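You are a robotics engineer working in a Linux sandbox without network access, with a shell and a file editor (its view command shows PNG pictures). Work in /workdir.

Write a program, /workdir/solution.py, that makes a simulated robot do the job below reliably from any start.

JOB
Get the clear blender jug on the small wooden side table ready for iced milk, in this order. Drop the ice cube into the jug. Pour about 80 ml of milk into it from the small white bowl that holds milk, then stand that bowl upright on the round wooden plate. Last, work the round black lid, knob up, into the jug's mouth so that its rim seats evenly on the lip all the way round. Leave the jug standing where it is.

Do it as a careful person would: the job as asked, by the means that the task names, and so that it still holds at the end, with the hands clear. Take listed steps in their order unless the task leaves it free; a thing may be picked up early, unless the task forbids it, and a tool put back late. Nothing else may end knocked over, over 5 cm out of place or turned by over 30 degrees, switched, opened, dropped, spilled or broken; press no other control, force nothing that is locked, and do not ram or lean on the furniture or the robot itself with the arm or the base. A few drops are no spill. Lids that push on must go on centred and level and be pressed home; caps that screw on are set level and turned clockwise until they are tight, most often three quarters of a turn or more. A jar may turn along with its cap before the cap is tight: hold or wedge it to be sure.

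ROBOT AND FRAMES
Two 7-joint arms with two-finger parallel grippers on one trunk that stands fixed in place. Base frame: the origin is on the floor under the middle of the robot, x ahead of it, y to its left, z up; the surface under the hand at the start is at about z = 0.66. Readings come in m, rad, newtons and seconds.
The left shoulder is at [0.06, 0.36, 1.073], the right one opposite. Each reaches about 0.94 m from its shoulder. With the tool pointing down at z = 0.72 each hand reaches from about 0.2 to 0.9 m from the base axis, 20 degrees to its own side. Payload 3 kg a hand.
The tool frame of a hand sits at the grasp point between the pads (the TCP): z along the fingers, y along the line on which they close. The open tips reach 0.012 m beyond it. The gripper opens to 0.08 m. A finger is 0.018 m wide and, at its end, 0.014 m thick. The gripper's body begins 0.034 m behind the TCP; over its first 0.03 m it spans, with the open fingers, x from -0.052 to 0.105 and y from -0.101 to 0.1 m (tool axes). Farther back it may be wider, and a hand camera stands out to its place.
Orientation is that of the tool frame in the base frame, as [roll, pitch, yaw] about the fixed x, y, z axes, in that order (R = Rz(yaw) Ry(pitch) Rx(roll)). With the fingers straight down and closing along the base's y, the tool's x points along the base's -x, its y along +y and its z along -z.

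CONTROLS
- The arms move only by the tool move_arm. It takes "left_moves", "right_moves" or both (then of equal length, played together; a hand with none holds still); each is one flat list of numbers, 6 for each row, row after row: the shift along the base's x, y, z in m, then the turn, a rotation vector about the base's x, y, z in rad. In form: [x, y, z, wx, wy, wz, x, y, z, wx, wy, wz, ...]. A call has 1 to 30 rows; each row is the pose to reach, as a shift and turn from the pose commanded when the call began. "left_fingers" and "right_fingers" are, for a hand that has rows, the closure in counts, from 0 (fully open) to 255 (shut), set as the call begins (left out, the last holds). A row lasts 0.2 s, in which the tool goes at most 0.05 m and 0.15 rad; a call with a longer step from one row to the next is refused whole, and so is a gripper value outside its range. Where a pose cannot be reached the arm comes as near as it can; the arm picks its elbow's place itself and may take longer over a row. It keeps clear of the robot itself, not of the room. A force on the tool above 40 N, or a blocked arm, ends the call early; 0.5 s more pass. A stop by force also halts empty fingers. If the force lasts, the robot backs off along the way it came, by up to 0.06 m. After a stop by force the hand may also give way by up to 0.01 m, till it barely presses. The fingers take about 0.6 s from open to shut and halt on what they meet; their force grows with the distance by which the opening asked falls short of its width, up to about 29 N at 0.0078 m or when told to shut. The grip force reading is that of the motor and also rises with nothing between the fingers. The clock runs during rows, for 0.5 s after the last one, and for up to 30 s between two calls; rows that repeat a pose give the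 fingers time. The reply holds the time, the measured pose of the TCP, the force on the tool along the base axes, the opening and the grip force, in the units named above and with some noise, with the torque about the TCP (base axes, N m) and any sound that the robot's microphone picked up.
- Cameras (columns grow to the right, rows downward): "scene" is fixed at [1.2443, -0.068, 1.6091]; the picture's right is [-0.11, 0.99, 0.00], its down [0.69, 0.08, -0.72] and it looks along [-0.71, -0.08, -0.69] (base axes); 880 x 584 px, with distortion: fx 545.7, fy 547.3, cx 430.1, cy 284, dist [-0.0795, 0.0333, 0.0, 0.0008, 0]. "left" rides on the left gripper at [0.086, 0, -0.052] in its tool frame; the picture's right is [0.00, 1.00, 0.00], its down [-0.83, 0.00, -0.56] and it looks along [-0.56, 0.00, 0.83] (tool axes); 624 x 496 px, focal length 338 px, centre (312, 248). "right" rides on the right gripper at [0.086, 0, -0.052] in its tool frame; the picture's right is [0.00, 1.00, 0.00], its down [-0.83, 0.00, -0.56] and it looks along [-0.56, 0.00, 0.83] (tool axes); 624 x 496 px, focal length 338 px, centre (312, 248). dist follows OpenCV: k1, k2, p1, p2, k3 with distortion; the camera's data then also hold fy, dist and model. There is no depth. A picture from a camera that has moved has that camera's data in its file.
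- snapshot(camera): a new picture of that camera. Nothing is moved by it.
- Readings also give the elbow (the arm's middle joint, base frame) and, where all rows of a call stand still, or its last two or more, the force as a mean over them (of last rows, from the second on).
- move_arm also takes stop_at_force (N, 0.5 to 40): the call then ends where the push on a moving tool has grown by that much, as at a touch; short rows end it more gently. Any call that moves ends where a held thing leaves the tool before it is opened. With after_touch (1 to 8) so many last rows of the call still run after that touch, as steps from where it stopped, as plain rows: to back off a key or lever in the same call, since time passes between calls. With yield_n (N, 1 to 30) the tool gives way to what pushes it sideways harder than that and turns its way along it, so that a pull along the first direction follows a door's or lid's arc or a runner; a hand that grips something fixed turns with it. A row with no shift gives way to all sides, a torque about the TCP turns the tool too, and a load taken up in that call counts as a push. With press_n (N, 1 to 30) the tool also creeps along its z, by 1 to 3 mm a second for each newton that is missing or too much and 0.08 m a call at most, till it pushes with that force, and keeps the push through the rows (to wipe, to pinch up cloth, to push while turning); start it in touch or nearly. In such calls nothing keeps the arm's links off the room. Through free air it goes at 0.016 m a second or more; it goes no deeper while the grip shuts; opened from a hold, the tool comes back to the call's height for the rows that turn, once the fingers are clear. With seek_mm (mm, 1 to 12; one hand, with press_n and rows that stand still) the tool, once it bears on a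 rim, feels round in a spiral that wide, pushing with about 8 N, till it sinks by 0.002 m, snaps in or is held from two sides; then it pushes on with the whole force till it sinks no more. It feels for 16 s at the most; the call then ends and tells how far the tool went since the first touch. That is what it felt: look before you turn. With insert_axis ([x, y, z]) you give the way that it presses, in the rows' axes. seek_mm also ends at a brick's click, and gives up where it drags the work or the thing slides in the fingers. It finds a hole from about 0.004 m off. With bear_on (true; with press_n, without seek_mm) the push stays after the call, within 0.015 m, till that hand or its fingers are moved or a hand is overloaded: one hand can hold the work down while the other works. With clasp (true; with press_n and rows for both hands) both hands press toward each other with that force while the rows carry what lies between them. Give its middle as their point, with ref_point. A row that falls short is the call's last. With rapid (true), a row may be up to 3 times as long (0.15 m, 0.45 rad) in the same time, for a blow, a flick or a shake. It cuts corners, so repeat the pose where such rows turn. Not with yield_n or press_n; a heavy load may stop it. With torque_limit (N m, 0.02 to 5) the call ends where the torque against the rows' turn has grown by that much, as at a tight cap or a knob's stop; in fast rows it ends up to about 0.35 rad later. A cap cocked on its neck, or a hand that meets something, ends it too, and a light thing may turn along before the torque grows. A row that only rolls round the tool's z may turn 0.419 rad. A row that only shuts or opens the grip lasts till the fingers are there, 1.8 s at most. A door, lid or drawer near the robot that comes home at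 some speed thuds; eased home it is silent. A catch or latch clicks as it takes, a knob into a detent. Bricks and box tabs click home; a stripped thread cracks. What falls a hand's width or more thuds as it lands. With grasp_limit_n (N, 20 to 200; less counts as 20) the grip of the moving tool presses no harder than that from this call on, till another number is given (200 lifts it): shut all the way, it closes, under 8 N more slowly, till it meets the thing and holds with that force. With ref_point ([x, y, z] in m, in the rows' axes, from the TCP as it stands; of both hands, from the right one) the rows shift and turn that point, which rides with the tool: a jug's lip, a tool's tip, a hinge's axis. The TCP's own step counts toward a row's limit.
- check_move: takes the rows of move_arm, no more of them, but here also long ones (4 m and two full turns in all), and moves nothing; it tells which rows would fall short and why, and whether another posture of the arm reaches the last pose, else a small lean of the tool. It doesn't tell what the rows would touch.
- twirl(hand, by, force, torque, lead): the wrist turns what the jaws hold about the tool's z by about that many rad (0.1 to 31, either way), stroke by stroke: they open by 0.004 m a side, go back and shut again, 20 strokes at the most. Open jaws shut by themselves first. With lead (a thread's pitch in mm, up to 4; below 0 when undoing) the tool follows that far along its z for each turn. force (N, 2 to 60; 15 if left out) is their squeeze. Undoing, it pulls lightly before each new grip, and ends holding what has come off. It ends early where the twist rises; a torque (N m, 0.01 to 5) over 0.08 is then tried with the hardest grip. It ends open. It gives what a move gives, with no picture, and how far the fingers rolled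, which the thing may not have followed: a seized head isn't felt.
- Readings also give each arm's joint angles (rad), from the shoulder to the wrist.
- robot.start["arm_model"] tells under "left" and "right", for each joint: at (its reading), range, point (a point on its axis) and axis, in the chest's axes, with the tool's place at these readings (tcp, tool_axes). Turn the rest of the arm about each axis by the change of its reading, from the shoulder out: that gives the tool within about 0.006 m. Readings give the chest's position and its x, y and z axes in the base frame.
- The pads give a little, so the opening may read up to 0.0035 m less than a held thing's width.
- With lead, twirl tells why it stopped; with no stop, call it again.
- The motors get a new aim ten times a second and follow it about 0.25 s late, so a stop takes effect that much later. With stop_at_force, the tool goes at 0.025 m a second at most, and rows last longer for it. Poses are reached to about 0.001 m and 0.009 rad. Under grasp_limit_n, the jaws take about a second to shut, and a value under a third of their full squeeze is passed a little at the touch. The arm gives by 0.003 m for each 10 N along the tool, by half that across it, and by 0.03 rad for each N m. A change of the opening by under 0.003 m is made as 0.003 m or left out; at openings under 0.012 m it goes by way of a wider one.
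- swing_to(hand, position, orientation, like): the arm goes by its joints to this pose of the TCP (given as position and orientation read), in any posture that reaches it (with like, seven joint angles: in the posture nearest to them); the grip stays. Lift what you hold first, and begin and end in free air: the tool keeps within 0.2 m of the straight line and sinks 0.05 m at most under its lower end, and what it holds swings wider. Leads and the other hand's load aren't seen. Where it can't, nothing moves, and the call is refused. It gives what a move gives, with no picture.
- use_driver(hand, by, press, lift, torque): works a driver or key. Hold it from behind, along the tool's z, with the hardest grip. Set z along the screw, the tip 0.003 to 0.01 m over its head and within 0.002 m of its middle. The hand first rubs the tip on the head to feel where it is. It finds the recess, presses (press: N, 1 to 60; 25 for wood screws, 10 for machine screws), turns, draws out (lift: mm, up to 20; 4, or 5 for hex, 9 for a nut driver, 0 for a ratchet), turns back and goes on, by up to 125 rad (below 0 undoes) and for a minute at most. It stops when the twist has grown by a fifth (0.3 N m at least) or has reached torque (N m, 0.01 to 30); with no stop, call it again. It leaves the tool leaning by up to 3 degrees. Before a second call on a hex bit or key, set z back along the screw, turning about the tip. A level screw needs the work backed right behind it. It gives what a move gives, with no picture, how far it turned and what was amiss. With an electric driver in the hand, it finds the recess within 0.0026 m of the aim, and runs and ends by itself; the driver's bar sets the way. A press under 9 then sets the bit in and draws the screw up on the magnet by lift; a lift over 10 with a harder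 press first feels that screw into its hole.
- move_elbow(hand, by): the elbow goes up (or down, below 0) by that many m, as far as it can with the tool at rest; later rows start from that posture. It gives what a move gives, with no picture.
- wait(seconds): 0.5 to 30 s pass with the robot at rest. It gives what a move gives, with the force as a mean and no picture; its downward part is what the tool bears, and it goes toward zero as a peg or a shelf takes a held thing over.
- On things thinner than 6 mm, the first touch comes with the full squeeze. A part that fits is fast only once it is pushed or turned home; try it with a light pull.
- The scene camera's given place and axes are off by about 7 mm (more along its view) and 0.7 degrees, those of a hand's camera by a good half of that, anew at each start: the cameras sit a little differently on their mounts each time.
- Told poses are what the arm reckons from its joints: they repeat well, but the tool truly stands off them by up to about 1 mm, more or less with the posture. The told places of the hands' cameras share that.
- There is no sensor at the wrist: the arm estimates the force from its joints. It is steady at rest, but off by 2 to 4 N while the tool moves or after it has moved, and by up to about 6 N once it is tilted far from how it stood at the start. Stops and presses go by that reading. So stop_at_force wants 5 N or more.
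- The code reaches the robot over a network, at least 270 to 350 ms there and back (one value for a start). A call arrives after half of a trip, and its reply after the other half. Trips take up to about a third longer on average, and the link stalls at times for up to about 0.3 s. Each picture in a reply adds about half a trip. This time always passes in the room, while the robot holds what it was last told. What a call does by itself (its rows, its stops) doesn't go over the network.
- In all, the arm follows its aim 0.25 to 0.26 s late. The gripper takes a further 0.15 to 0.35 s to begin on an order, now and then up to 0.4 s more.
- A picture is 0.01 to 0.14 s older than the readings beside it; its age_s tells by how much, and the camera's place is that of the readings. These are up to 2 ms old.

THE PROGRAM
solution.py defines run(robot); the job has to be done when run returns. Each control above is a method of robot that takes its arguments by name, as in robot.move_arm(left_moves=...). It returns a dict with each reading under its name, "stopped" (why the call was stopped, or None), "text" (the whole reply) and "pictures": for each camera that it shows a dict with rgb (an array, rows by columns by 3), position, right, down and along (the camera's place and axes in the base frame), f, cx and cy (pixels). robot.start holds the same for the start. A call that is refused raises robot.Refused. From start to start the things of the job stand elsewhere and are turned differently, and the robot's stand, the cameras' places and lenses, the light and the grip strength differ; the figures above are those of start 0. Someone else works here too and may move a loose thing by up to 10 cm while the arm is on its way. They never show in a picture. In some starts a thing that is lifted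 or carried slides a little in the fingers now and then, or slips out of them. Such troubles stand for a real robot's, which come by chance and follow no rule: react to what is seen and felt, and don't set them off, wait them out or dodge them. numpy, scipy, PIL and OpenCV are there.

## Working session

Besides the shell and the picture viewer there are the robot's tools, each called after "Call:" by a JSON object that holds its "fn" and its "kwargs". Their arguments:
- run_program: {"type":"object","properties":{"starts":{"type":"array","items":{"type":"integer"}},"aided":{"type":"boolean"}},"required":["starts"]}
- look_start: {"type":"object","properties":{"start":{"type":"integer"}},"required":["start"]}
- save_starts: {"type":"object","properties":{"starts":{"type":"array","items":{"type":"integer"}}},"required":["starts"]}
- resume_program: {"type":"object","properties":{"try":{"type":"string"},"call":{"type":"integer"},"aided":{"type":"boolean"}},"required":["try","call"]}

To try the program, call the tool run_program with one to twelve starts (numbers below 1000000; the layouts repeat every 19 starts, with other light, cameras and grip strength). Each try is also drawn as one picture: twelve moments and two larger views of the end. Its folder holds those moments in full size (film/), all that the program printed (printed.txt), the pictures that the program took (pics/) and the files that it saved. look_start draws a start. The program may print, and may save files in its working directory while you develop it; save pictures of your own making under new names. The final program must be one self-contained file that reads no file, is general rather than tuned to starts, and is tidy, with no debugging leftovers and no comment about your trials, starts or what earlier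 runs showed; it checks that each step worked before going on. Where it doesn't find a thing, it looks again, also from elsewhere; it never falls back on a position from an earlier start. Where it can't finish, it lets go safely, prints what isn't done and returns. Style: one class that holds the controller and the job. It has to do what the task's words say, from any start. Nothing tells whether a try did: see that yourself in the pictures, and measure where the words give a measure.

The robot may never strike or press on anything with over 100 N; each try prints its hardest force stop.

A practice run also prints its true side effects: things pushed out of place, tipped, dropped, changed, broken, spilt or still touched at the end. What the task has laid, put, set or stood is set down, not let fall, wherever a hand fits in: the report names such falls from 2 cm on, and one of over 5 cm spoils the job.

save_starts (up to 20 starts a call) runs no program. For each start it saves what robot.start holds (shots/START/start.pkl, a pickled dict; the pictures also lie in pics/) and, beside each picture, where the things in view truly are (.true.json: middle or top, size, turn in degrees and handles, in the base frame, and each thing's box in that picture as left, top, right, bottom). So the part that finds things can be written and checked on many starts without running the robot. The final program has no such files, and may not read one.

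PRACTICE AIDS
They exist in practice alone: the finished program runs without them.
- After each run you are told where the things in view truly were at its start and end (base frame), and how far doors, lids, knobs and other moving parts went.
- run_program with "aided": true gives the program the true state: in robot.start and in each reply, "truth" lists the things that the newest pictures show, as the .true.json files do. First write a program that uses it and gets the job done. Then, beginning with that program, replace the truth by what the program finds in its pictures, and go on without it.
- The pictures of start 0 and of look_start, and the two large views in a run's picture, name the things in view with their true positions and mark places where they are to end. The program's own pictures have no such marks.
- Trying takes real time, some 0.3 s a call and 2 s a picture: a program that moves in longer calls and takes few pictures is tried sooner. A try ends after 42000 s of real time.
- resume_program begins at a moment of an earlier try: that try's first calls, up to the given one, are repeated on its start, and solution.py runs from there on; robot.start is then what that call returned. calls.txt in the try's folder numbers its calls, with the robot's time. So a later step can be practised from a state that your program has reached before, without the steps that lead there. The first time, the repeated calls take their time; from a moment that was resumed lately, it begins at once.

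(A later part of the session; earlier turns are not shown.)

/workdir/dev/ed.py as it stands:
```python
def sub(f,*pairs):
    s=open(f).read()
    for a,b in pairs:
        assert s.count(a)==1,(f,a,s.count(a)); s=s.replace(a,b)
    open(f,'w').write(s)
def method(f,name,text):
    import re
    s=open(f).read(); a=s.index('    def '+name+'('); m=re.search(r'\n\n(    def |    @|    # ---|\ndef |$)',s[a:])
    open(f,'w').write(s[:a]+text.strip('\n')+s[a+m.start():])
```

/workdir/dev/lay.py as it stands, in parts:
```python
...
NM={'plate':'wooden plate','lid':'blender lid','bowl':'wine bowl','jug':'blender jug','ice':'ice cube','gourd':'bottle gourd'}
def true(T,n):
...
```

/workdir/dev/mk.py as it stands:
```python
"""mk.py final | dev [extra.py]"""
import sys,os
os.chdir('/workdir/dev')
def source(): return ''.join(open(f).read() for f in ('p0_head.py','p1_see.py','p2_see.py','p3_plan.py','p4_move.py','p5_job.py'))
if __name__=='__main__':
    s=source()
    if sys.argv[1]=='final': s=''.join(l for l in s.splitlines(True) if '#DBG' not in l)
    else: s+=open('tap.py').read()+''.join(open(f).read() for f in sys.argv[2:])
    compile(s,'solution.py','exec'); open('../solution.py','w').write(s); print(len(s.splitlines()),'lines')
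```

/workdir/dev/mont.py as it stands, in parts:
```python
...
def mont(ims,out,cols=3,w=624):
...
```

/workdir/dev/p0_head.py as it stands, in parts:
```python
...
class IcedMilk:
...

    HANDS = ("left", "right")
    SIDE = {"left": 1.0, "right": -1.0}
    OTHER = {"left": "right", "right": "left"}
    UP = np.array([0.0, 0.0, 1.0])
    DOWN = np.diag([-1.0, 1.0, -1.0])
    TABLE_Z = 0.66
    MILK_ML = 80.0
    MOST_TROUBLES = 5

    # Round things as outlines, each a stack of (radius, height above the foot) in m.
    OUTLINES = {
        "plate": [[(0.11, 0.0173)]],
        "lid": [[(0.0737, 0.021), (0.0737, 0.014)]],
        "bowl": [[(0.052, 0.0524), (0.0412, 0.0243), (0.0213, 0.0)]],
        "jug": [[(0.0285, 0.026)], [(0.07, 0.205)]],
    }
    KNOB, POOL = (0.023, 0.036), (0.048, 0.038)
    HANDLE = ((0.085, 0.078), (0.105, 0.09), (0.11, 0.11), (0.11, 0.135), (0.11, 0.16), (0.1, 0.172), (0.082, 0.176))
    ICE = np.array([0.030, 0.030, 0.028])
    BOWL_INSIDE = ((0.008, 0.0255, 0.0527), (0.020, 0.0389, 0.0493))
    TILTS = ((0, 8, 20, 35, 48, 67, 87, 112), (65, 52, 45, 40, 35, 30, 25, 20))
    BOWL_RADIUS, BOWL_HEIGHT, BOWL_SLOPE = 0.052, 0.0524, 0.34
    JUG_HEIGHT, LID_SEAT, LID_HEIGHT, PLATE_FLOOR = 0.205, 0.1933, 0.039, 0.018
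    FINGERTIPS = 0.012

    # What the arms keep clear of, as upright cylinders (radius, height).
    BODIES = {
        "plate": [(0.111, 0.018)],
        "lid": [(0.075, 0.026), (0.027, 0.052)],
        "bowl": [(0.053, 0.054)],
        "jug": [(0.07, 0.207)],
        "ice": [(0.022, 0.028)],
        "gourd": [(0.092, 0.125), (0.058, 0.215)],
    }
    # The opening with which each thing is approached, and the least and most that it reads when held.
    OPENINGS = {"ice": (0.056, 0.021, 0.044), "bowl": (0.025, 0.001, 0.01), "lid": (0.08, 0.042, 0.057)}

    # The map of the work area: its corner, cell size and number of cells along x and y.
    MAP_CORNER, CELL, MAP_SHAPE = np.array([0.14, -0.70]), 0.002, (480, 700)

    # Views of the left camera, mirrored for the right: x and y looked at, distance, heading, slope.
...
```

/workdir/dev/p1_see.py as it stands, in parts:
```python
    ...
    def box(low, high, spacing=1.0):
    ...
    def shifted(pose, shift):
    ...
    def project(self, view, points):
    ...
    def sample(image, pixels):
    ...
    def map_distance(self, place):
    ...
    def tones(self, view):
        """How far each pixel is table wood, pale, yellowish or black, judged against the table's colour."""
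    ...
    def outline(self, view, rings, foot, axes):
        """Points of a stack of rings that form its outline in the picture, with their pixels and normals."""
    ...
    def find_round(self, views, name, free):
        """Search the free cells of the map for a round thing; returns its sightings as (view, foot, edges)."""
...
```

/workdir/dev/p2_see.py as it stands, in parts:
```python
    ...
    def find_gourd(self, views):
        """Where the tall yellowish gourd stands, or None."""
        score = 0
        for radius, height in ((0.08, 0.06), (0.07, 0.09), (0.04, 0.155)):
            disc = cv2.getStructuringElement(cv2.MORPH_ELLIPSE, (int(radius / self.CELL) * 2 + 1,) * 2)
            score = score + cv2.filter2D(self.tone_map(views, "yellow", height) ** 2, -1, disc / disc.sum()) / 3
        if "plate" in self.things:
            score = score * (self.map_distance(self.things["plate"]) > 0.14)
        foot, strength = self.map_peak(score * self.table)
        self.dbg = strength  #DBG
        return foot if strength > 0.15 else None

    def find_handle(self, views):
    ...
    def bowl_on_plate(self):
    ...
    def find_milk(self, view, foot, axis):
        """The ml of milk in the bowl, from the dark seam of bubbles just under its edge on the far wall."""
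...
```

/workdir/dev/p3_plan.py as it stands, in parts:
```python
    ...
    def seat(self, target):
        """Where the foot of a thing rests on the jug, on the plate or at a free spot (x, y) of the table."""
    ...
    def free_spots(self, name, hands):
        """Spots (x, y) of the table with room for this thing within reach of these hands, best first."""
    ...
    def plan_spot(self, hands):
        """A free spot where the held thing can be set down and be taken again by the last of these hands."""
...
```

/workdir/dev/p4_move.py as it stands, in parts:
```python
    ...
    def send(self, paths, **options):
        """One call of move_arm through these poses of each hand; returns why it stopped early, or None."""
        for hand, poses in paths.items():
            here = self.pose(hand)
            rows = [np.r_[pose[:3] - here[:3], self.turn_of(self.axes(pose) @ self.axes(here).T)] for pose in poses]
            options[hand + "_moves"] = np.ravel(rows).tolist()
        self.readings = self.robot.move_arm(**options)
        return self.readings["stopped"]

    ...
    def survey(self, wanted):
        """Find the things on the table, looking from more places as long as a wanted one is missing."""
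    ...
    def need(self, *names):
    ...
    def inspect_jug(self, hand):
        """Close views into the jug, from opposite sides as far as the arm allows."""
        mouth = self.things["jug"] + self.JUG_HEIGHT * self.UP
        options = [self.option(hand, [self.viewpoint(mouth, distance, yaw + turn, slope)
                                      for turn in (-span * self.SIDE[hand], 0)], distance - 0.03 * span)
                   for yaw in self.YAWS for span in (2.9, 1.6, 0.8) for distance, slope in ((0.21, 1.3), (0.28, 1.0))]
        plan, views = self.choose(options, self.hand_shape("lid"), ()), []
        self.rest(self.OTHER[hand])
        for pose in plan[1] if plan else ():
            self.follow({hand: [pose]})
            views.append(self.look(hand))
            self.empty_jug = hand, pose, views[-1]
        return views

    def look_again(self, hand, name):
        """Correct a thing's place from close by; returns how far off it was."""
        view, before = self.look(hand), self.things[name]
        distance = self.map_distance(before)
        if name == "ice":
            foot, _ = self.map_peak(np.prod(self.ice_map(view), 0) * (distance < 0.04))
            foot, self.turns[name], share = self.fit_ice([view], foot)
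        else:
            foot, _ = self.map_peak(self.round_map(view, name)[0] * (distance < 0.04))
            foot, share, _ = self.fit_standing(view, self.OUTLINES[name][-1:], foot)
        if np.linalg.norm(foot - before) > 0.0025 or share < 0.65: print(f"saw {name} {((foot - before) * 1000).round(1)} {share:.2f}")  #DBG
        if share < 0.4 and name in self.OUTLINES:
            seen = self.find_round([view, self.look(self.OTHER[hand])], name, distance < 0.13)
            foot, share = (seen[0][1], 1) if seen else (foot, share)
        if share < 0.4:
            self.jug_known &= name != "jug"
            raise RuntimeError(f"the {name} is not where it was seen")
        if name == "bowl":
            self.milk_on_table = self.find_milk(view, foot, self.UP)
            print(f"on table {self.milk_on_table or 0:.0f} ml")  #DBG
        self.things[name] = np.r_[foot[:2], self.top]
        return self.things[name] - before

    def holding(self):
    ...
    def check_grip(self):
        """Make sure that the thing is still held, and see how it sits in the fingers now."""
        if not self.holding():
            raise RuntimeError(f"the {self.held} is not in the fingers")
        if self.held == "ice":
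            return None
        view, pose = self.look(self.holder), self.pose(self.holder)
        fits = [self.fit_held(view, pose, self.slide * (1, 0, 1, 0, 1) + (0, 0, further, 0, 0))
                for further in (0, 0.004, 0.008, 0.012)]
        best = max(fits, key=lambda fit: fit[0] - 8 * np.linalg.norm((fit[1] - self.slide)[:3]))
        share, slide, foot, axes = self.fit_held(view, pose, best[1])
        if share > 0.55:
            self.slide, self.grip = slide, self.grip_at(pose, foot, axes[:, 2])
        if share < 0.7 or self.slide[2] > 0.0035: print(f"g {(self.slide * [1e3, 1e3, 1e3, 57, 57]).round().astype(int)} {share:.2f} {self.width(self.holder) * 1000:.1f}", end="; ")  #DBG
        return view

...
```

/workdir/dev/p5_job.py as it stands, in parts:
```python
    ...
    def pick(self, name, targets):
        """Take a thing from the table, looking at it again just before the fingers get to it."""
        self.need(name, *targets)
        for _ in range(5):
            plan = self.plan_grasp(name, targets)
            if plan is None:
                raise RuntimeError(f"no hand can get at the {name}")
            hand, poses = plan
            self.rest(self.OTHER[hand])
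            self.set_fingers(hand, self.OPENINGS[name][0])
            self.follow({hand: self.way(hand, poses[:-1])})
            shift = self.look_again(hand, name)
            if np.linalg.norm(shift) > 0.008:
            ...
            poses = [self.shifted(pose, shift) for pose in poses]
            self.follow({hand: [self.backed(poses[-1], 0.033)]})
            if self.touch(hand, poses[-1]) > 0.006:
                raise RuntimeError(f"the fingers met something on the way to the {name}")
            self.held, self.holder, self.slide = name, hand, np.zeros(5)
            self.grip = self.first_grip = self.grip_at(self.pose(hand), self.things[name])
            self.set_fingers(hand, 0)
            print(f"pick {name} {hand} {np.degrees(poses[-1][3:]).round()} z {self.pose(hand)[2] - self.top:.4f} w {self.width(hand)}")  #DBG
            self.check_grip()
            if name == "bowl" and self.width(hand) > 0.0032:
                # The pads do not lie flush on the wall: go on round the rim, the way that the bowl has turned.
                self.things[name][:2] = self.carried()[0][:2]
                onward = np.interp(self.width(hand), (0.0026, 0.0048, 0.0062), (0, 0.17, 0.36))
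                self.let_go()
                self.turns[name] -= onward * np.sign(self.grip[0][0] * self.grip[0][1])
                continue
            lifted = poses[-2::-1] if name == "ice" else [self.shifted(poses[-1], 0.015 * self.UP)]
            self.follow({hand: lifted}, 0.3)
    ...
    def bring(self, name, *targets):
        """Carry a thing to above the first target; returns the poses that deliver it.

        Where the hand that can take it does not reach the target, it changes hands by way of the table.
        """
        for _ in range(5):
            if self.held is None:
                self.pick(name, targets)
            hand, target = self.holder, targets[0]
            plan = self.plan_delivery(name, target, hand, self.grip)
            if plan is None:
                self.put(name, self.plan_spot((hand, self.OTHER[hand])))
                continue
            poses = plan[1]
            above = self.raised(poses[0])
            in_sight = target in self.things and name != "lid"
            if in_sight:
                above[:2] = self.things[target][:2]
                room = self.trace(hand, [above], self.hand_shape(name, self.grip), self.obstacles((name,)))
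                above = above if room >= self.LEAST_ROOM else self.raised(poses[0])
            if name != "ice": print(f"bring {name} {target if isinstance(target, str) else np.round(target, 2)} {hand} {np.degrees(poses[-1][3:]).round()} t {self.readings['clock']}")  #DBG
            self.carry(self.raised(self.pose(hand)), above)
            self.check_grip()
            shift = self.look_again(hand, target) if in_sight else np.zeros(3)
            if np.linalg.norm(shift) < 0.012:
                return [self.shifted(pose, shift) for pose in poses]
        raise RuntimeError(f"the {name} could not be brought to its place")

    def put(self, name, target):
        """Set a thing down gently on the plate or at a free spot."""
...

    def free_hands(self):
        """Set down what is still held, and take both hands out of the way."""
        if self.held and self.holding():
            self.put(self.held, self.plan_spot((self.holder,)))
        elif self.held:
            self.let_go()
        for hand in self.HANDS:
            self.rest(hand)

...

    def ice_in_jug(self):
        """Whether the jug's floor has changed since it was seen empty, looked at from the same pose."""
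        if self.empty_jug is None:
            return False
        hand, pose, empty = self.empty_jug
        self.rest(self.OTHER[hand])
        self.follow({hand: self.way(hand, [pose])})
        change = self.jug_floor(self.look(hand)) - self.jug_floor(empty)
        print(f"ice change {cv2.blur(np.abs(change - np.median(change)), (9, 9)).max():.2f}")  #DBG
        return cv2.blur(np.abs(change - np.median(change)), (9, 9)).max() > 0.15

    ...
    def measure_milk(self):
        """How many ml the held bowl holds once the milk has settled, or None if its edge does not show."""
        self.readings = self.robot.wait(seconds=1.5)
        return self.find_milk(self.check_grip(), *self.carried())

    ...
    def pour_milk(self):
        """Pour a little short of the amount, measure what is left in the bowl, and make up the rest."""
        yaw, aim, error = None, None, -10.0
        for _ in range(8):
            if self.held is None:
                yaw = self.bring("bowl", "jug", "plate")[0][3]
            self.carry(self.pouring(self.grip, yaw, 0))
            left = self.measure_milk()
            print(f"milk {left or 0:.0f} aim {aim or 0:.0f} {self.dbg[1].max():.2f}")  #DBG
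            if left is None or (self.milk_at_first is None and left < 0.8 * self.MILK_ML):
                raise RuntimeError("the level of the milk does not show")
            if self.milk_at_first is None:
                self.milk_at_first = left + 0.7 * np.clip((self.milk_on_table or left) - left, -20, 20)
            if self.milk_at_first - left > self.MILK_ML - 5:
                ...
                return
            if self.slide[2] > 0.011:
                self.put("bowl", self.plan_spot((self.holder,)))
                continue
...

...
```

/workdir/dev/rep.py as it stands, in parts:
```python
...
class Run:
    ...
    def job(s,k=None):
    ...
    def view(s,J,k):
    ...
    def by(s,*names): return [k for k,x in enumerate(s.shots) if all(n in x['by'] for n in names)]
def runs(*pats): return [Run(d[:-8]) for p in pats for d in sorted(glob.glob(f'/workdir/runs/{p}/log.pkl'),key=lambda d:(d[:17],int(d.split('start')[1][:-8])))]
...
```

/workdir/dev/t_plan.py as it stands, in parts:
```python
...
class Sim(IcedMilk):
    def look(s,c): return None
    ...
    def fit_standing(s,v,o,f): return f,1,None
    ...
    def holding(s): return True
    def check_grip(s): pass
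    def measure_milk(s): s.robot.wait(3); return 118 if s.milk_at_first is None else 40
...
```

Call:
{"fn": "run_program", "kwargs": {"starts": [2,5,12,3,4,6,7,8], "aided": true}}

```text
start 2: the program ran to its end; ended at 428 s after 170 calls; force stops 0; side effects: none; picture: runs/017_start2/film.png
truly, at the start (base frame, m): ice cube middle [0.552, -0.064, 0.674], turned 96.0 degrees; blender jug middle [0.344, 0.106, 0.763], turned 22.0 degrees; wine bowl middle [0.629, 0.193, 0.687], turned 113.0 degrees; wooden plate middle [0.747, -0.218, 0.669], turned -112.0 degrees; blender lid middle [0.399, -0.263, 0.679], turned 23.0 degrees
truly, at the end (base frame, m): blender jug middle [0.344, 0.107, 0.763], turned 22.0 degrees; wine bowl middle [0.748, -0.218, 0.705], turned -45.0 degrees; wooden plate middle [0.747, -0.218, 0.669], turned -112.0 degrees; blender lid middle [0.321, 0.098, 0.872], turned 92.0 degrees
pick ice right [  7.   0. -14.] z 0.0175 w 0.0301
ice change 1.06
on table 117 ml
pick bowl left [-22. -19.   0.] z 0.0418 w 0.0064
on table 119 ml
pick bowl left [-43. -19.   0.] z 0.0419 w 0.0029
g [ 0  2  4  0 -1] 1.00 2.9; bring bowl jug left [-22.  33.   0.] t 145.5
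g [ 0  2  5  1 -1] 1.00 2.9; g [ 0  1  7  2 -1] 1.00 2.9; milk 125 aim 0 0.77
g [ 0  2  7  1 -1] 0.98 2.9; milk 50 aim 51 0.82
g [0 2 4 0 0] 0.99 2.9; milk 40 aim 41 0.77
Poured 81 ml of milk.
bring bowl [ 0.47 -0.04] left [-180.  -19.    1.] t 202.6
g [1 2 4 0 0] 0.96 2.9; g [0 2 5 1 0] 0.99 2.9; g [0 2 5 1 0] 1.00 2.9; put bowl [ 0.4692 -0.0445  0.6592] F [1.7, 0.0, 5.8]
on table 40 ml
pick bowl right [45. 19.  0.] z 0.0409 w 0.0029
bring bowl plate right [22. 19.  0.] t 266.8
put bowl [ 0.7482 -0.2178  0.6776] F [0.6, -1.3, 0.1]
bowl stands 0.82
pick lid right [45.  0.  0.] z 0.0382 w 0.0
Trouble: the lid is not in the fingers
pick lid right [22.  0.  0.] z 0.0386 w 0.0512
bring lid jug right [90.  0.  0.] t 379.8
lid gap 0.0056 F [-0.6, -0.8, 0.0]
knob [ 0.0004  0.0011 -0.    ] 0.99 gap -0.0003 F [0.2, -4.7, 11.4]
clock 428.1 cpu 22

start 5: the program ran to its end; ended at 337 s after 134 calls; force stops 0; side effects: none; picture: runs/017_start5/film.png
truly, at the start (base frame, m): ice cube middle [0.574, -0.205, 0.674], turned 29.0 degrees; blender jug middle [0.384, -0.049, 0.763], turned 136.0 degrees; wine bowl middle [0.49, 0.226, 0.687], turned -127.0 degrees; wooden plate middle [0.791, -0.287, 0.669], turned 59.0 degrees; blender lid middle [0.377, -0.3, 0.679], turned 0.0 degrees
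truly, at the end (base frame, m): ice cube middle [0.413, -0.096, 0.701], turned 20.0 degrees; blender jug middle [0.384, -0.049, 0.763], turned 136.0 degrees; wine bowl middle [0.793, -0.287, 0.705], turned -135.0 degrees; wooden plate middle [0.791, -0.287, 0.669], turned 59.0 degrees; blender lid middle [0.403, -0.066, 0.872], turned 22.0 degrees
pick ice right [-62.   0.  14.] z 0.0180 w 0.0302
ice change 1.01
on table 113 ml
pick bowl right [45. 19.  0.] z 0.0418 w 0.0051
on table 114 ml
pick bowl right [ 78. -19.   0.] z 0.0413 w 0.0029
bring bowl jug right [-23.  32.  -1.] t 151.1
milk 110 aim 0 0.88
milk 40 aim 43 0.85
milk 39 aim 36 0.80
milk 29 aim 30 0.84
Poured 84 ml of milk.
bring bowl plate right [ 68. -19.  -0.] t 233.1
put bowl [ 0.7906 -0.2876  0.6791] F [-0.7, 1.2, 1.6]
bowl stands 0.82
pick lid right [45.  0.  0.] z 0.0383 w 0.05
bring lid jug right [68.  0.  0.] t 292.9
lid gap 0.0074 F [0.6, -0.2, 2.5]
knob [ 0.0007  0.0001 -0.    ] 1.00 gap 0.0006 F [-1.4, -1.7, 11.2]
clock 337.2 cpu 18

start 12: the program ran to its end; ended at 222 s after 96 calls; force stops 0; side effects: cunca tipped; spilled 117 ml or g; cunca was dropped, not set down; something was spilt; picture: runs/017_start12/film.png
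truly, at the start (base frame, m): ice cube middle [0.758, 0.085, 0.674], turned -45.0 degrees; blender jug middle [0.694, -0.157, 0.763], turned -169.0 degrees; wine bowl middle [0.421, -0.291, 0.687], turned 83.0 degrees; wooden plate middle [0.413, 0.251, 0.669], turned -118.0 degrees; blender lid middle [0.755, 0.281, 0.679], turned 15.0 degrees
truly, at the end (base frame, m): ice cube middle [0.7, -0.133, 0.697], turned -174.0 degrees; blender jug middle [0.695, -0.157, 0.763], turned -169.0 degrees; wine bowl middle [0.548, -0.326, 0.693], turned -38.0 degrees; wooden plate middle [0.413, 0.251, 0.669], turned -118.0 degrees; blender lid middle [0.755, 0.281, 0.679], turned 15.0 degrees
pick ice left [-46.   0.   0.] z 0.0180 w 0.0301
ice change 0.70
on table 122 ml
pick bowl right [22. 19.  0.] z 0.0412 w 0.0029
bring bowl jug right [ 46. -32.  -7.] t 132.2
Trouble: a move was stopped: stopped in row 13 (right hand): the held thing left the tool; the commanded pose is now the measured one
saw bowl [-33.3 -22.5   2.9] 0.36
Trouble: the bowl is not where it was seen
Trouble: no hand can get at the bowl
Trouble: no hand can get at the bowl
Trouble: no hand can get at the bowl
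Not done: the milk is not poured
Not done: the bowl is not on the plate
Not done: the lid is not seated
clock 220.9 cpu 22

start 3: the program ran to its end; ended at 354 s after 146 calls; force stops 0; side effects: none; picture: runs/017_start3/film.png
truly, at the start (base frame, m): ice cube middle [0.489, -0.093, 0.674], turned -72.0 degrees; blender jug middle [0.486, 0.063, 0.763], turned -174.0 degrees; wine bowl middle [0.636, 0.238, 0.687], turned -35.0 degrees; wooden plate middle [0.759, -0.226, 0.669], turned -45.0 degrees; blender lid middle [0.483, -0.244, 0.679], turned -163.0 degrees
truly, at the end (base frame, m): blender jug middle [0.486, 0.063, 0.763], turned -174.0 degrees; wine bowl middle [0.761, -0.227, 0.705], turned -68.0 degrees; wooden plate middle [0.759, -0.226, 0.669], turned -45.0 degrees; blender lid middle [0.511, 0.066, 0.872], turned -118.0 degrees
pick ice right [107.   0.   0.] z 0.0178 w 0.0299
ice change 1.12
on table 108 ml
pick bowl left [-22. -19.   0.] z 0.0417 w 0.0029
bring bowl jug left [-44.  32.  -4.] t 128.7
milk 119 aim 0 0.88
milk 42 aim 41 0.82
milk 32 aim 31 0.89
Poured 79 ml of milk.
bring bowl [0.44 0.25] left [-22. -18.   4.] t 184.5
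put bowl [0.4365 0.2533 0.6591] F [1.4, -2.0, 1.1]
on table 39 ml
pick bowl right [ 68. -19.   0.] z 0.0406 w 0.0029
bring bowl plate right [ 45. -19.   0.] t 232.7
put bowl [ 0.7603 -0.2252  0.6794] F [0.0, -0.6, 0.9]
bowl stands 0.82
saw lid [-28.1  -5.4   0. ] 0.37
saw lid [ -7.3 -11.9   0.5] 1.00
pick lid right [22.  0.  0.] z 0.0383 w 0.051
bring lid jug right [68. -0. -0.] t 304.9
lid gap 0.0045 F [0.1, -0.2, 2.6]
knob [ 0.0002  0.0004 -0.    ] 1.00 gap 0.0004 F [2.4, -1.8, 12.2]
clock 353.8 cpu 19

start 4: the program ran to its end; ended at 369 s after 141 calls; force stops 0; side effects: none; picture: runs/017_start4/film.png
truly, at the start (base frame, m): ice cube middle [0.511, -0.182, 0.674], turned -137.0 degrees; blender jug middle [0.42, -0.008, 0.763], turned -84.0 degrees; wine bowl middle [0.68, 0.235, 0.687], turned -75.0 degrees; wooden plate middle [0.846, -0.195, 0.669], turned 13.0 degrees; blender lid middle [0.434, -0.303, 0.679], turned 101.0 degrees; bottle gourd middle [0.767, 0.07, 0.765], turned 90.0 degrees
truly, at the end (base frame, m): blender jug middle [0.42, -0.008, 0.763], turned -84.0 degrees; wine bowl middle [0.847, -0.194, 0.705], turned -90.0 degrees; wooden plate middle [0.846, -0.195, 0.669], turned 13.0 degrees; blender lid middle [0.417, 0.017, 0.872], turned 146.0 degrees
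saw ice [-1.2  2.9  0. ] 0.84
pick ice right [132.   0. -14.] z 0.0179 w 0.03
ice change 0.88
saw bowl [ 2.5  1.2 -0.5] 0.82
on table 119 ml
pick bowl left [-45.  19.   0.] z 0.0417 w 0.0027
bring bowl jug left [-67. -31.  -6.] t 138.1
milk 116 aim 0 0.53
milk 47 aim 48 0.77
milk 40 aim 39 0.83
Poured 78 ml of milk.
bring bowl [ 0.59 -0.09] left [-22.  20.   2.] t 194.6
put bowl [ 0.5893 -0.0906  0.661 ] F [1.1, -1.4, 0.4]
on table 48 ml
pick bowl right [22. 19.  0.] z 0.0416 w 0.0027
bring bowl plate right [-22.  19.   1.] t 248.1
put bowl [ 0.847  -0.1935  0.6772] F [-3.4, -1.8, 5.9]
bowl stands 0.82
saw lid [ 21.6 -21.7  -1. ] 0.19
pick lid right [22.  0.  0.] z 0.0381 w 0.0503
bring lid jug right [68.  0.  0.] t 319.4
lid gap 0.0019 F [-2.7, 0.1, -0.9]
knob [ 0.0003  0.0007 -0.    ] 0.98 gap -0.0001 F [-5.3, -1.7, 10.8]
clock 368.9 cpu 19

start 6: the program ran to its end; ended at 307 s after 127 calls; force stops 0; side effects: none; picture: runs/017_start6/film.png
truly, at the start (base frame, m): ice cube middle [0.572, -0.217, 0.674], turned 165.0 degrees; blender jug middle [0.416, -0.082, 0.763], turned -92.0 degrees; wine bowl middle [0.599, -0.077, 0.687], turned -121.0 degrees; wooden plate middle [0.804, -0.349, 0.669], turned -177.0 degrees; blender lid middle [0.434, -0.344, 0.679], turned -65.0 degrees
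truly, at the end (base frame, m): ice cube middle [0.397, -0.08, 0.7], turned 136.0 degrees; blender jug middle [0.417, -0.082, 0.763], turned -92.0 degrees; wine bowl middle [0.806, -0.348, 0.705], turned -67.0 degrees; wooden plate middle [0.804, -0.349, 0.669], turned -177.0 degrees; blender lid middle [0.417, -0.056, 0.872], turned -20.0 degrees
saw ice [1.3 3.4 0. ] 0.84
pick ice right [ 75.   0. -14.] z 0.0189 w 0.03
ice change 1.10
on table 116 ml
pick bowl right [22. 19.  0.] z 0.0411 w 0.004
on table 123 ml
pick bowl right [-16. -19.   0.] z 0.0417 w 0.0027
bring bowl jug right [67. 32. -2.] t 141.0
milk 114 aim 0 0.74
milk 50 aim 51 0.76
milk 38 aim 41 0.77
Poured 83 ml of milk.
bring bowl plate right [ 45. -20.  -1.] t 201.2
put bowl [ 0.8038 -0.3485  0.6792] F [-2.6, -1.2, 0.0]
bowl stands 0.82
pick lid right [22.  0.  0.] z 0.0380 w 0.0515
bring lid jug right [68.  0.  0.] t 259.6
lid gap 0.0050 F [0.9, 1.9, -2.1]
knob [ 0.0003 -0.     -0.    ] 1.00 gap 0.0001 F [-2.2, -1.3, 12.6]
clock 307.3 cpu 17

start 7: the program ran to its end; ended at 282 s after 115 calls; force stops 0; side effects: none; picture: runs/017_start7/film.png
truly, at the start (base frame, m): ice cube middle [0.341, -0.119, 0.674], turned 169.0 degrees; blender jug middle [0.478, -0.154, 0.763], turned 86.0 degrees; wine bowl middle [0.713, 0.055, 0.687], turned -1.0 degrees; wooden plate middle [0.791, -0.353, 0.669], turned -82.0 degrees; blender lid middle [0.492, -0.394, 0.679], turned 171.0 degrees; bottle gourd middle [0.75, -0.098, 0.765], turned 90.0 degrees
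truly, at the end (base frame, m): ice cube middle [0.445, -0.177, 0.702], turned -13.0 degrees; blender jug middle [0.478, -0.154, 0.763], turned 86.0 degrees; wine bowl middle [0.793, -0.351, 0.705], turned 22.0 degrees; wooden plate middle [0.791, -0.353, 0.669], turned -82.0 degrees; blender lid middle [0.477, -0.179, 0.872], turned -166.0 degrees
pick ice right [-12.   0.   0.] z 0.0176 w 0.0299
ice change 1.08
on table 114 ml
pick bowl right [ 68. -19.   0.] z 0.0413 w 0.0029
bring bowl jug right [68. 33.  1.] t 124.2
milk 114 aim 0 0.69
milk 48 aim 44 0.59
milk 28 aim 31 0.52
Poured 87 ml of milk.
bring bowl plate right [ 90. -19.   0.] t 180.9
put bowl [ 0.792  -0.3522  0.679 ] F [-0.3, -0.8, 1.4]
bowl stands 0.82
pick lid right [22.  0.  0.] z 0.0383 w 0.0512
bring lid jug right [45. -0.  0.] t 237.1
lid gap 0.0054 F [-2.0, -0.8, 3.4]
knob [ 0.0008  0.0003 -0.    ] 1.00 gap -0.0006 F [-1.6, -3.1, 10.9]
clock 281.4 cpu 16

start 8: the program ran to its end; ended at 308 s after 127 calls; force stops 0; side effects: none; picture: runs/017_start8/film.png
truly, at the start (base frame, m): ice cube middle [0.55, -0.223, 0.674], turned -78.0 degrees; blender jug middle [0.406, -0.011, 0.763], turned 5.0 degrees; wine bowl middle [0.324, 0.211, 0.687], turned 48.0 degrees; wooden plate middle [0.749, -0.259, 0.669], turned -176.0 degrees; blender lid middle [0.415, -0.301, 0.679], turned 15.0 degrees
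truly, at the end (base frame, m): blender jug middle [0.406, -0.01, 0.763], turned 5.0 degrees; wine bowl middle [0.748, -0.258, 0.705], turned -45.0 degrees; wooden plate middle [0.749, -0.259, 0.669], turned -176.0 degrees; blender lid middle [0.382, -0.013, 0.872], turned 37.0 degrees
pick ice right [102.   0.   0.] z 0.0181 w 0.03
ice change 1.14
on table 114 ml
pick bowl right [90. 19.  0.] z 0.0405 w 0.0063
on table 122 ml
pick bowl right [114.  19.   0.] z 0.0408 w 0.003
bring bowl jug right [ 23. -32.  -3.] t 134.3
milk 108 aim 0 0.77
milk 48 aim 48 0.67
milk 38 aim 38 0.59
Poured 80 ml of milk.
bring bowl plate right [22. 20. -1.] t 195.9
put bowl [ 0.7486 -0.2588  0.6778] F [-0.8, 0.4, 2.7]
bowl stands 0.82
saw lid [28.   9.1  1.1] 0.23
pick lid right [45.  0.  0.] z 0.0386 w 0.0514
bring lid jug right [68.  0.  0.] t 261.3
lid gap 0.0053 F [0.1, 1.4, 2.0]
knob [ 0.0003  0.0005 -0.    ] 1.00 gap 0.0005 F [-0.6, 0.0, 9.2]
clock 307.4 cpu 17
```

```bash
cd /workdir/dev && rm ../v/a.png; cat > moved.py <<'E'
from rep import *
for R in runs(*sys.argv[1:]):
    last={}; 
    for i,e in enumerate(R.L):
        r=e[2]; t=r.get('truth') or []; held=pickle.loads(e[3])['held'] if i else None
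        for x in (t['things'] if isinstance(t,dict) else t):
            n=x['name']; c=np.array(x['centre'])
            if n in last and np.linalg.norm(c-last[n][0])>0.012 and NM.get(held)!=n and not(n=='ice cube' and c[2]>0.69): print(R.d[-11:],n,'calls',last[n][1],i,'t',r.get('clock'),last[n][0],c,e[4][1:4])
            last[n]=c,i
E
python3 moved.py "016*" "017*"; python3 slides.py "017*" bowl,lid,ice | grep -v set_fingers | cut -c1-130 | sed 's/move_arm //'; python3 - <<'E'
from rep import *
ims=[]
R=Run('017_start12')
for e in R.L[44:56]:
    r=e[2]
    if 'left_position' in r: print(e[4][1:3],r['clock'],r['right_position'],r['right_width'],r['right_grasp_force'],r['right_contact_force'],len(e[1].get('right_moves',[]))//6,r['stopped'],r.get('heard'))
for k in R.by('check_grip')[-2:]: ims.append(cv2.imread(R.shots[k]['f'])[:,:,::-1])
for d in (2,3,4,8):
    R=Run('017_start%d'%d)
    for k in R.by('look_again:lid')[:2 if d<4 else 1]: ims.append(cv2.imread(R.shots[k]['f'])[:,:,::-1])
mont(ims,'../v/a.png',4,400)
E
```

```text
/016_start5 wine bowl calls 76 77 t 186.0 [0.463 0.162 0.705] [0.465 0.167 0.687] ['set_fingers', 'let_go:bowl', 'put:bowl']
/016_start5 blender jug calls 148 149 t 348.7 [ 0.384 -0.049  0.763] [ 0.375 -0.06   0.763] ['follow', 'insert_lid', 'seat_lid']
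/016_start5 blender jug calls 211 212 t 468.4 [ 0.374 -0.06   0.763] [ 0.385 -0.079  0.764] ['follow', 'insert_lid', 'seat_lid']
/016_start5 blender jug calls 274 275 t 586.8 [ 0.382 -0.079  0.763] [ 0.388 -0.092  0.763] ['follow', 'insert_lid', 'seat_lid']
/017_start2 blender lid calls 122 123 t 320.2 [ 0.399 -0.263  0.679] [ 0.447 -0.304  0.679] ['follow', 'pick:lid', 'bring:lid']
/017_start2 blender lid calls 123 124 t 322.5 [ 0.447 -0.304  0.679] [ 0.466 -0.32   0.679] ['touch', 'pick:lid', 'bring:lid']
/017_start3 blender lid calls 111 112 t 284.4 [ 0.483 -0.244  0.679] [ 0.467 -0.267  0.679] ['follow', 'pick:lid', 'bring:lid']
/017_start3 blender lid calls 112 113 t None [ 0.467 -0.267  0.679] [ 0.447 -0.296  0.68 ] ['look_again:lid', 'pick:lid', 'bring:lid']
/017_start3 blender lid calls 113 114 t None [ 0.447 -0.296  0.68 ] [ 0.439 -0.308  0.679] ['look_again:lid', 'pick:lid', 'bring:lid']
/017_start4 blender lid calls 24 25 t 80.2 [ 0.434 -0.303  0.679] [ 0.528 -0.326  0.679] ['follow', 'pick:ice', 'bring:ice']
/017_start8 blender lid calls 96 97 t 243.7 [ 0.415 -0.301  0.679] [ 0.463 -0.241  0.679] ['follow', 'pick:lid', 'bring:lid']
017_start12 wine bowl calls 52 53 t 137.5 [ 0.489 -0.307  0.694] [ 0.548 -0.326  0.693] ['set_fingers', 'let_go:bowl', 'free_hands']
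uns/017_start2
   56 145.5 follow/pick:bowl/bring:bowl [ -0.3 -35.8  32.4] tilt 0 w 0.0029 40.8 z 0.715
uns/017_start3
uns/017_start4
uns/017_start5
uns/017_start6
uns/017_start7
uns/017_start8
ns/017_start12
   51 136.1 follow/carry/bring:bowl [-56.1 -62.5 187.9] tilt 46 w 0.0 20.4 z 0.892
['follow', 'pick:bowl'] 123.6 [0.4454, -0.3471, 0.7528] 0.0256 0.1 [-1.0, -1.7, 2.8] 22 None None
['follow', 'pick:bowl'] 125.5 [0.4426, -0.3419, 0.7317] 0.0256 0.1 [-0.1, -1.2, 3.1] 2 None None
['touch', 'pick:bowl'] 127.7 [0.4391, -0.3314, 0.7003] 0.0256 0.0 [0.4, -1.3, 2.0] 7 None None
['set_fingers', 'pick:bowl'] 129.1 [0.4391, -0.3313, 0.7006] 0.0029 26.4 [1.3, -1.7, 3.5] 1 None None
['follow', 'pick:bowl'] 132.2 [0.4381, -0.3319, 0.7151] 0.0029 26.0 [-0.9, -0.9, -0.5] 8 None None
['follow', 'carry'] 136.1 [0.4379, -0.3319, 0.8918] 0.0 20.4 [-0.8, -0.5, 1.4] 21 stopped in row 13 (right hand): the held thing left the tool; the commanded pose is now the measured one thud
['set_fingers', 'let_go:bowl'] 137.5 [0.4377, -0.3319, 0.892] 0.025 0.1 [-1.0, -0.5, 1.7] 1 None None
['follow', 'let_go:bowl'] 140.1 [0.4445, -0.3477, 0.9385] 0.025 0.1 [-0.6, -0.9, 1.5] 9 None None
['follow', 'rest'] 144.2 [0.4334, -0.5395, 1.1976] 0.025 0.0 [-0.3, -0.7, 0.3] 16 None None
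```

View /workdir/v/a.png

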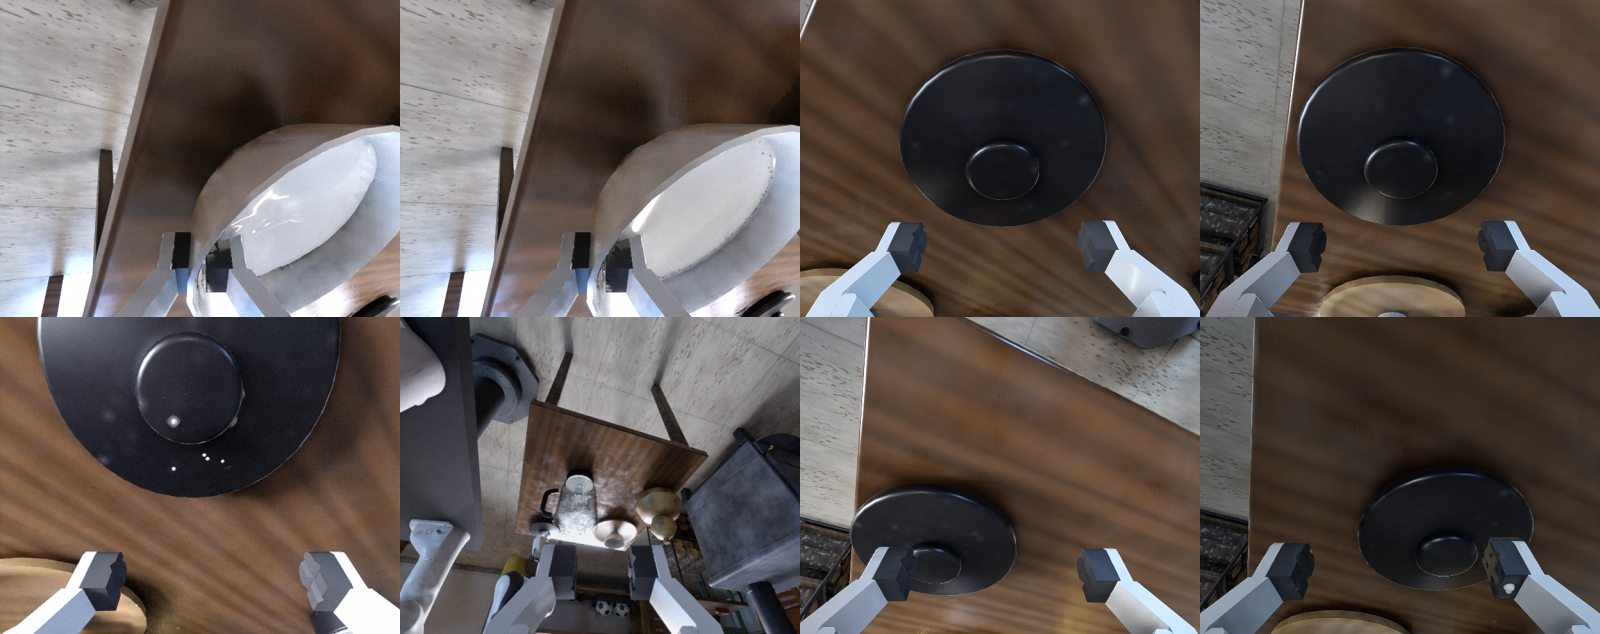

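```bash
cd /workdir/dev && cat > t_g.py <<'E'
from rep import *
LAY=pickle.load(open('lay.pkl','rb')); ims=[]
G=[[(0.083,0.055),(0.079,0.08),(0.062,0.105),(0.072,0.027),(0.045,0.005)]]
for R in runs(*sys.argv[1:]):
    n=int(R.d.split('start')[1]); k1=R.by('look_again:ice')[0]; J=R.job(k1); T={**LAY[n%19],**R.shots[k1-1]['T']}; g=true(T,'gourd'); out=[]
    for k in R.by('survey'):
        if k>k1: break
        v=R.view(J,k); f,s,e=J.fit_standing(v,G,J.things['gourd']); f,s,e=J.fit_standing(v,G,np.r_[f[:2],J.top])
        if s>0.4: out.append(np.r_[(f[:2]-g)*1000,s*100])
    print(n,'map',((J.things['gourd'][:2]-g)*1000).round(),'fit',np.median(out,0).round() if out else None,np.round(out).astype(int).tolist())
E
python3 t_g.py "016*" "017*"
```

```text
0 map [-10.  -4.] fit [-4. -1. 88.] [[-4, -1, 66], [-2, 1, 93], [-3, -2, 92], [-4, 7, 90], [-6, -3, 86], [-5, 0, 42]]
1 map [-16.  -2.] fit [-4. -0. 60.] [[-3, 2, 62], [-4, -2, 42], [-3, 2, 96], [-18, 0, 52], [-3, 5, 91], [-5, -5, 98], [-4, -1, 57], [-3, -1, 59]]
2 map [-14.  -5.] fit [-2.  1. 92.] [[-1, 1, 55], [-2, 1, 92], [-1, -2, 89], [-2, 3, 92], [-3, -5, 96]]
5 map [-20. -14.] fit [-11.  -8.  72.] [[-12, -6, 45], [-20, -14, 57], [-9, -8, 72], [-11, -12, 77], [-8, -8, 90]]
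9 map [-10.  -4.] fit [-3. -2. 81.] [[-3, -3, 54], [-1, 1, 90], [-3, -3, 90], [-4, 2, 95], [-5, -5, 88], [-2, -1, 75], [-3, -1, 74], [-2, -2, 65]]
12 map [14. 10.] fit [ 3.  3. 88.] [[2, 3, 93], [5, 0, 93], [2, 7, 85], [0, 8, 91], [6, 2, 47], [5, 1, 42]]
2 map [-14.  -7.] fit [-3. -1. 85.] [[-2, -1, 56], [-2, 0, 92], [-14, -7, 62], [-16, -1, 85], [-3, -5, 97]]
3 map [-9. -6.] fit [-5. -2. 93.] [[-3, -1, 98], [-3, -3, 82], [-6, 3, 94], [-5, -7, 93], [-5, -2, 46]]
4 map [-13.  -6.] fit [-5. -1. 89.] [[-4, -1, 59], [-4, 0, 91], [-4, -3, 95], [-6, 3, 88], [-6, -6, 98], [-7, -1, 45]]
5 map [-20. -14.] fit [-13. -10.  76.] [[-18, -12, 54], [-10, -10, 77], [-15, -10, 76], [-7, -9, 94]]
6 map [-14.  -9.] fit [-5. -2. 85.] [[-5, -2, 48], [-3, -2, 84], [-5, -2, 96], [-13, -8, 85], [-7, -8, 86]]
7 map [-14.  -6.] fit [-5. -4. 72.] [[-3, -3, 69], [-5, -4, 74], [-3, -3, 88], [-17, -8, 79], [-5, -5, 77], [-11, -5, 48], [-12, -4, 48], [-5, -2, 42]]
8 map [-20.  -7.] fit [-16.  -5.  61.] [[-3, -1, 56], [-16, -8, 46], [-18, -5, 61], [-21, -6, 83], [-3, -5, 94]]
12 map [14. 10.] fit [ 2.  4. 88.] [[2, 4, 94], [5, 1, 93], [2, 8, 87], [1, 10, 88], [7, 2, 48]]
```

```bash
cd /workdir/dev && python3 - <<'E'
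from ed import *
sub('p2_see.py',('''        return foot if strength > 0.15 else None
''','''        shifts, contrast = self.box((-0.036, -0.036, 0), (0.036, 0.036, 0), 0.003), 0
        for view in views:
            points, _, normals = self.outline(view, self.GOURD, foot, np.eye(3))
            pixels = self.project(view, foot + shifts[:, None] + points)
            inside, outside = (self.sample(self.tones(view)["yellow"], pixels + step * normals) for step in (-3, 3))
            contrast = contrast + ((inside - outside) * self.sample(view["clear"], pixels)).mean(1)
        return foot + shifts[np.argmax(contrast)] if strength > 0.15 else None
'''))
sub('p0_head.py',('''    KNOB, POOL''','''    GOURD = ((0.083, 0.055), (0.079, 0.08), (0.062, 0.105), (0.072, 0.027), (0.045, 0.005))
    KNOB, POOL'''))
E
cat > t_g.py <<'E'
from rep import *
LAY=pickle.load(open('lay.pkl','rb')); ims=[]
for R in runs(*sys.argv[1:]):
    n=int(R.d.split('start')[1]); k1=R.by('look_again:ice')[0]; J=R.job(k1); T={**LAY[n%19],**R.shots[k1-1]['T']}; g=true(T,'gourd')
    f=J.find_gourd([R.view(J,k) for k in R.by('survey') if k<k1]); print(n,((f[:2]-g)*1000).round(),end='; ')
E
python3 t_g.py "016*" "017*"
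```

```text
0 [-2.  0.]; 1 [-3.  0.]; 2 [0. 0.]; 5 [-2.  1.]; 9 [-2. -2.]; 12 [-1.  1.]; 2 [-2.  0.]; 3 [-2. -3.]; 4 [-4. -1.]; 5 [ 1. -1.]; 6 [-1.  0.]; 7 [-2. -1.]; 8 [0. 0.]; 12 [-1.  1.]; 
```

```bash
cd /workdir/dev && python3 - <<'E'
from ed import *
sub('p0_head.py',('(0.092, 0.125)','(0.09, 0.125)'))
sub('p4_move.py',('''    def look_again(self''','''    def glance(self):
        """Note which of the loose round things have been moved, as far as the cameras show them from here."""
        views = [self.look(hand) for hand in self.HANDS]
        for name in ("plate", "lid", "bowl"):
            if name in self.things and name != self.held and not (name == "bowl" and self.bowl_on_plate()):
                seen = self.find_round(views, name, self.map_distance(self.things[name]) < self.FARTHEST_MOVE)
                if seen and all(np.linalg.norm(foot - self.things[name]) > 0.015 for _, foot, _ in seen):
                    print(f"moved {name} {self.things[name].round(3)} {seen[0][1].round(3)}")  #DBG
                    self.things[name] = seen[0][1]

    def look_again(self'''),('distance < 0.13','distance < self.FARTHEST_MOVE'),
('''        """Make sure that the thing is still held, and see how it sits in the fingers now."""''','''        """Make sure that the thing is still held, and see how it sits now; returns the view if that showed."""'''),
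('''        return view

    def carried''','''        return view if share > 0.55 else None

    def carried'''))
sub('p0_head.py',('''    MOST_TROUBLES = 5
''','''    MOST_TROUBLES = 5
    FARTHEST_MOVE = 0.13
'''))
sub('p5_job.py',('''        self.need(name, *targets)
''','''        self.need(name, *targets)
        self.glance()
'''),
('''            self.check_grip()
            if name == "bowl" and''','''            if self.check_grip() is None and name != "ice":
                raise RuntimeError(f"the {name} sits badly in the fingers")
            if name == "bowl" and'''),
('''                self.put(name, self.plan_spot((hand, self.OTHER[hand])))''','''                self.put_aside(hand, self.OTHER[hand])'''),
('''                self.put("bowl", self.plan_spot((self.holder,)))''','''                self.put_aside(self.holder)'''),
('''    def free_hands(self''','''    def put_aside(self, *hands):
        """Set the held thing down at a free spot within reach of these hands."""
        self.glance()
        self.put(self.held, self.plan_spot(hands))

    def free_hands(self'''),
('''        if self.held and self.holding():
            self.put(self.held, self.plan_spot((self.holder,)))''','''        if self.held and self.holding() and self.carried()[0][2] > self.top + 0.005:
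            self.put_aside(self.holder)'''),
('''        return self.find_milk(self.check_grip(), *self.carried())''','''        view = self.check_grip()
        return view and self.find_milk(view, *self.carried())'''))
sub('t_plan.py',('''    def ice_in_jug''','''    def glance(s): pass
    def ice_in_jug'''),('def check_grip(s): pass','def check_grip(s): return 1'))
E
cat > m2.py <<'E'
def MAIN(job):
    job.survey(("jug","bowl"))
    spot=job.seat(next(job.free_spots("lid",job.HANDS))); real=job.pouring
    def pouring(g,y,t): return job.shifted(real(g,y,t),spot-job.things["jug"])
    job.pouring=pouring
    job.pour_milk()
E
python3 t_plan.py "[0]"; python3 mk.py dev m2.py
```

```text
0 ^ice R [16 0 14] | ^bowl L [-45 19 0] | bowl jug L [-90 -32 -0] | bowl [0.58 0.08] L [-112 19 0] | ^bowl R [ 22 -19 0] | bowl plate R [ 45 -19 -0] | ^lid R [22 0 0] | lid jug R [68 0 -0] T274 B84 sw1 near 0.39 cpu1.8
1185 lines
```

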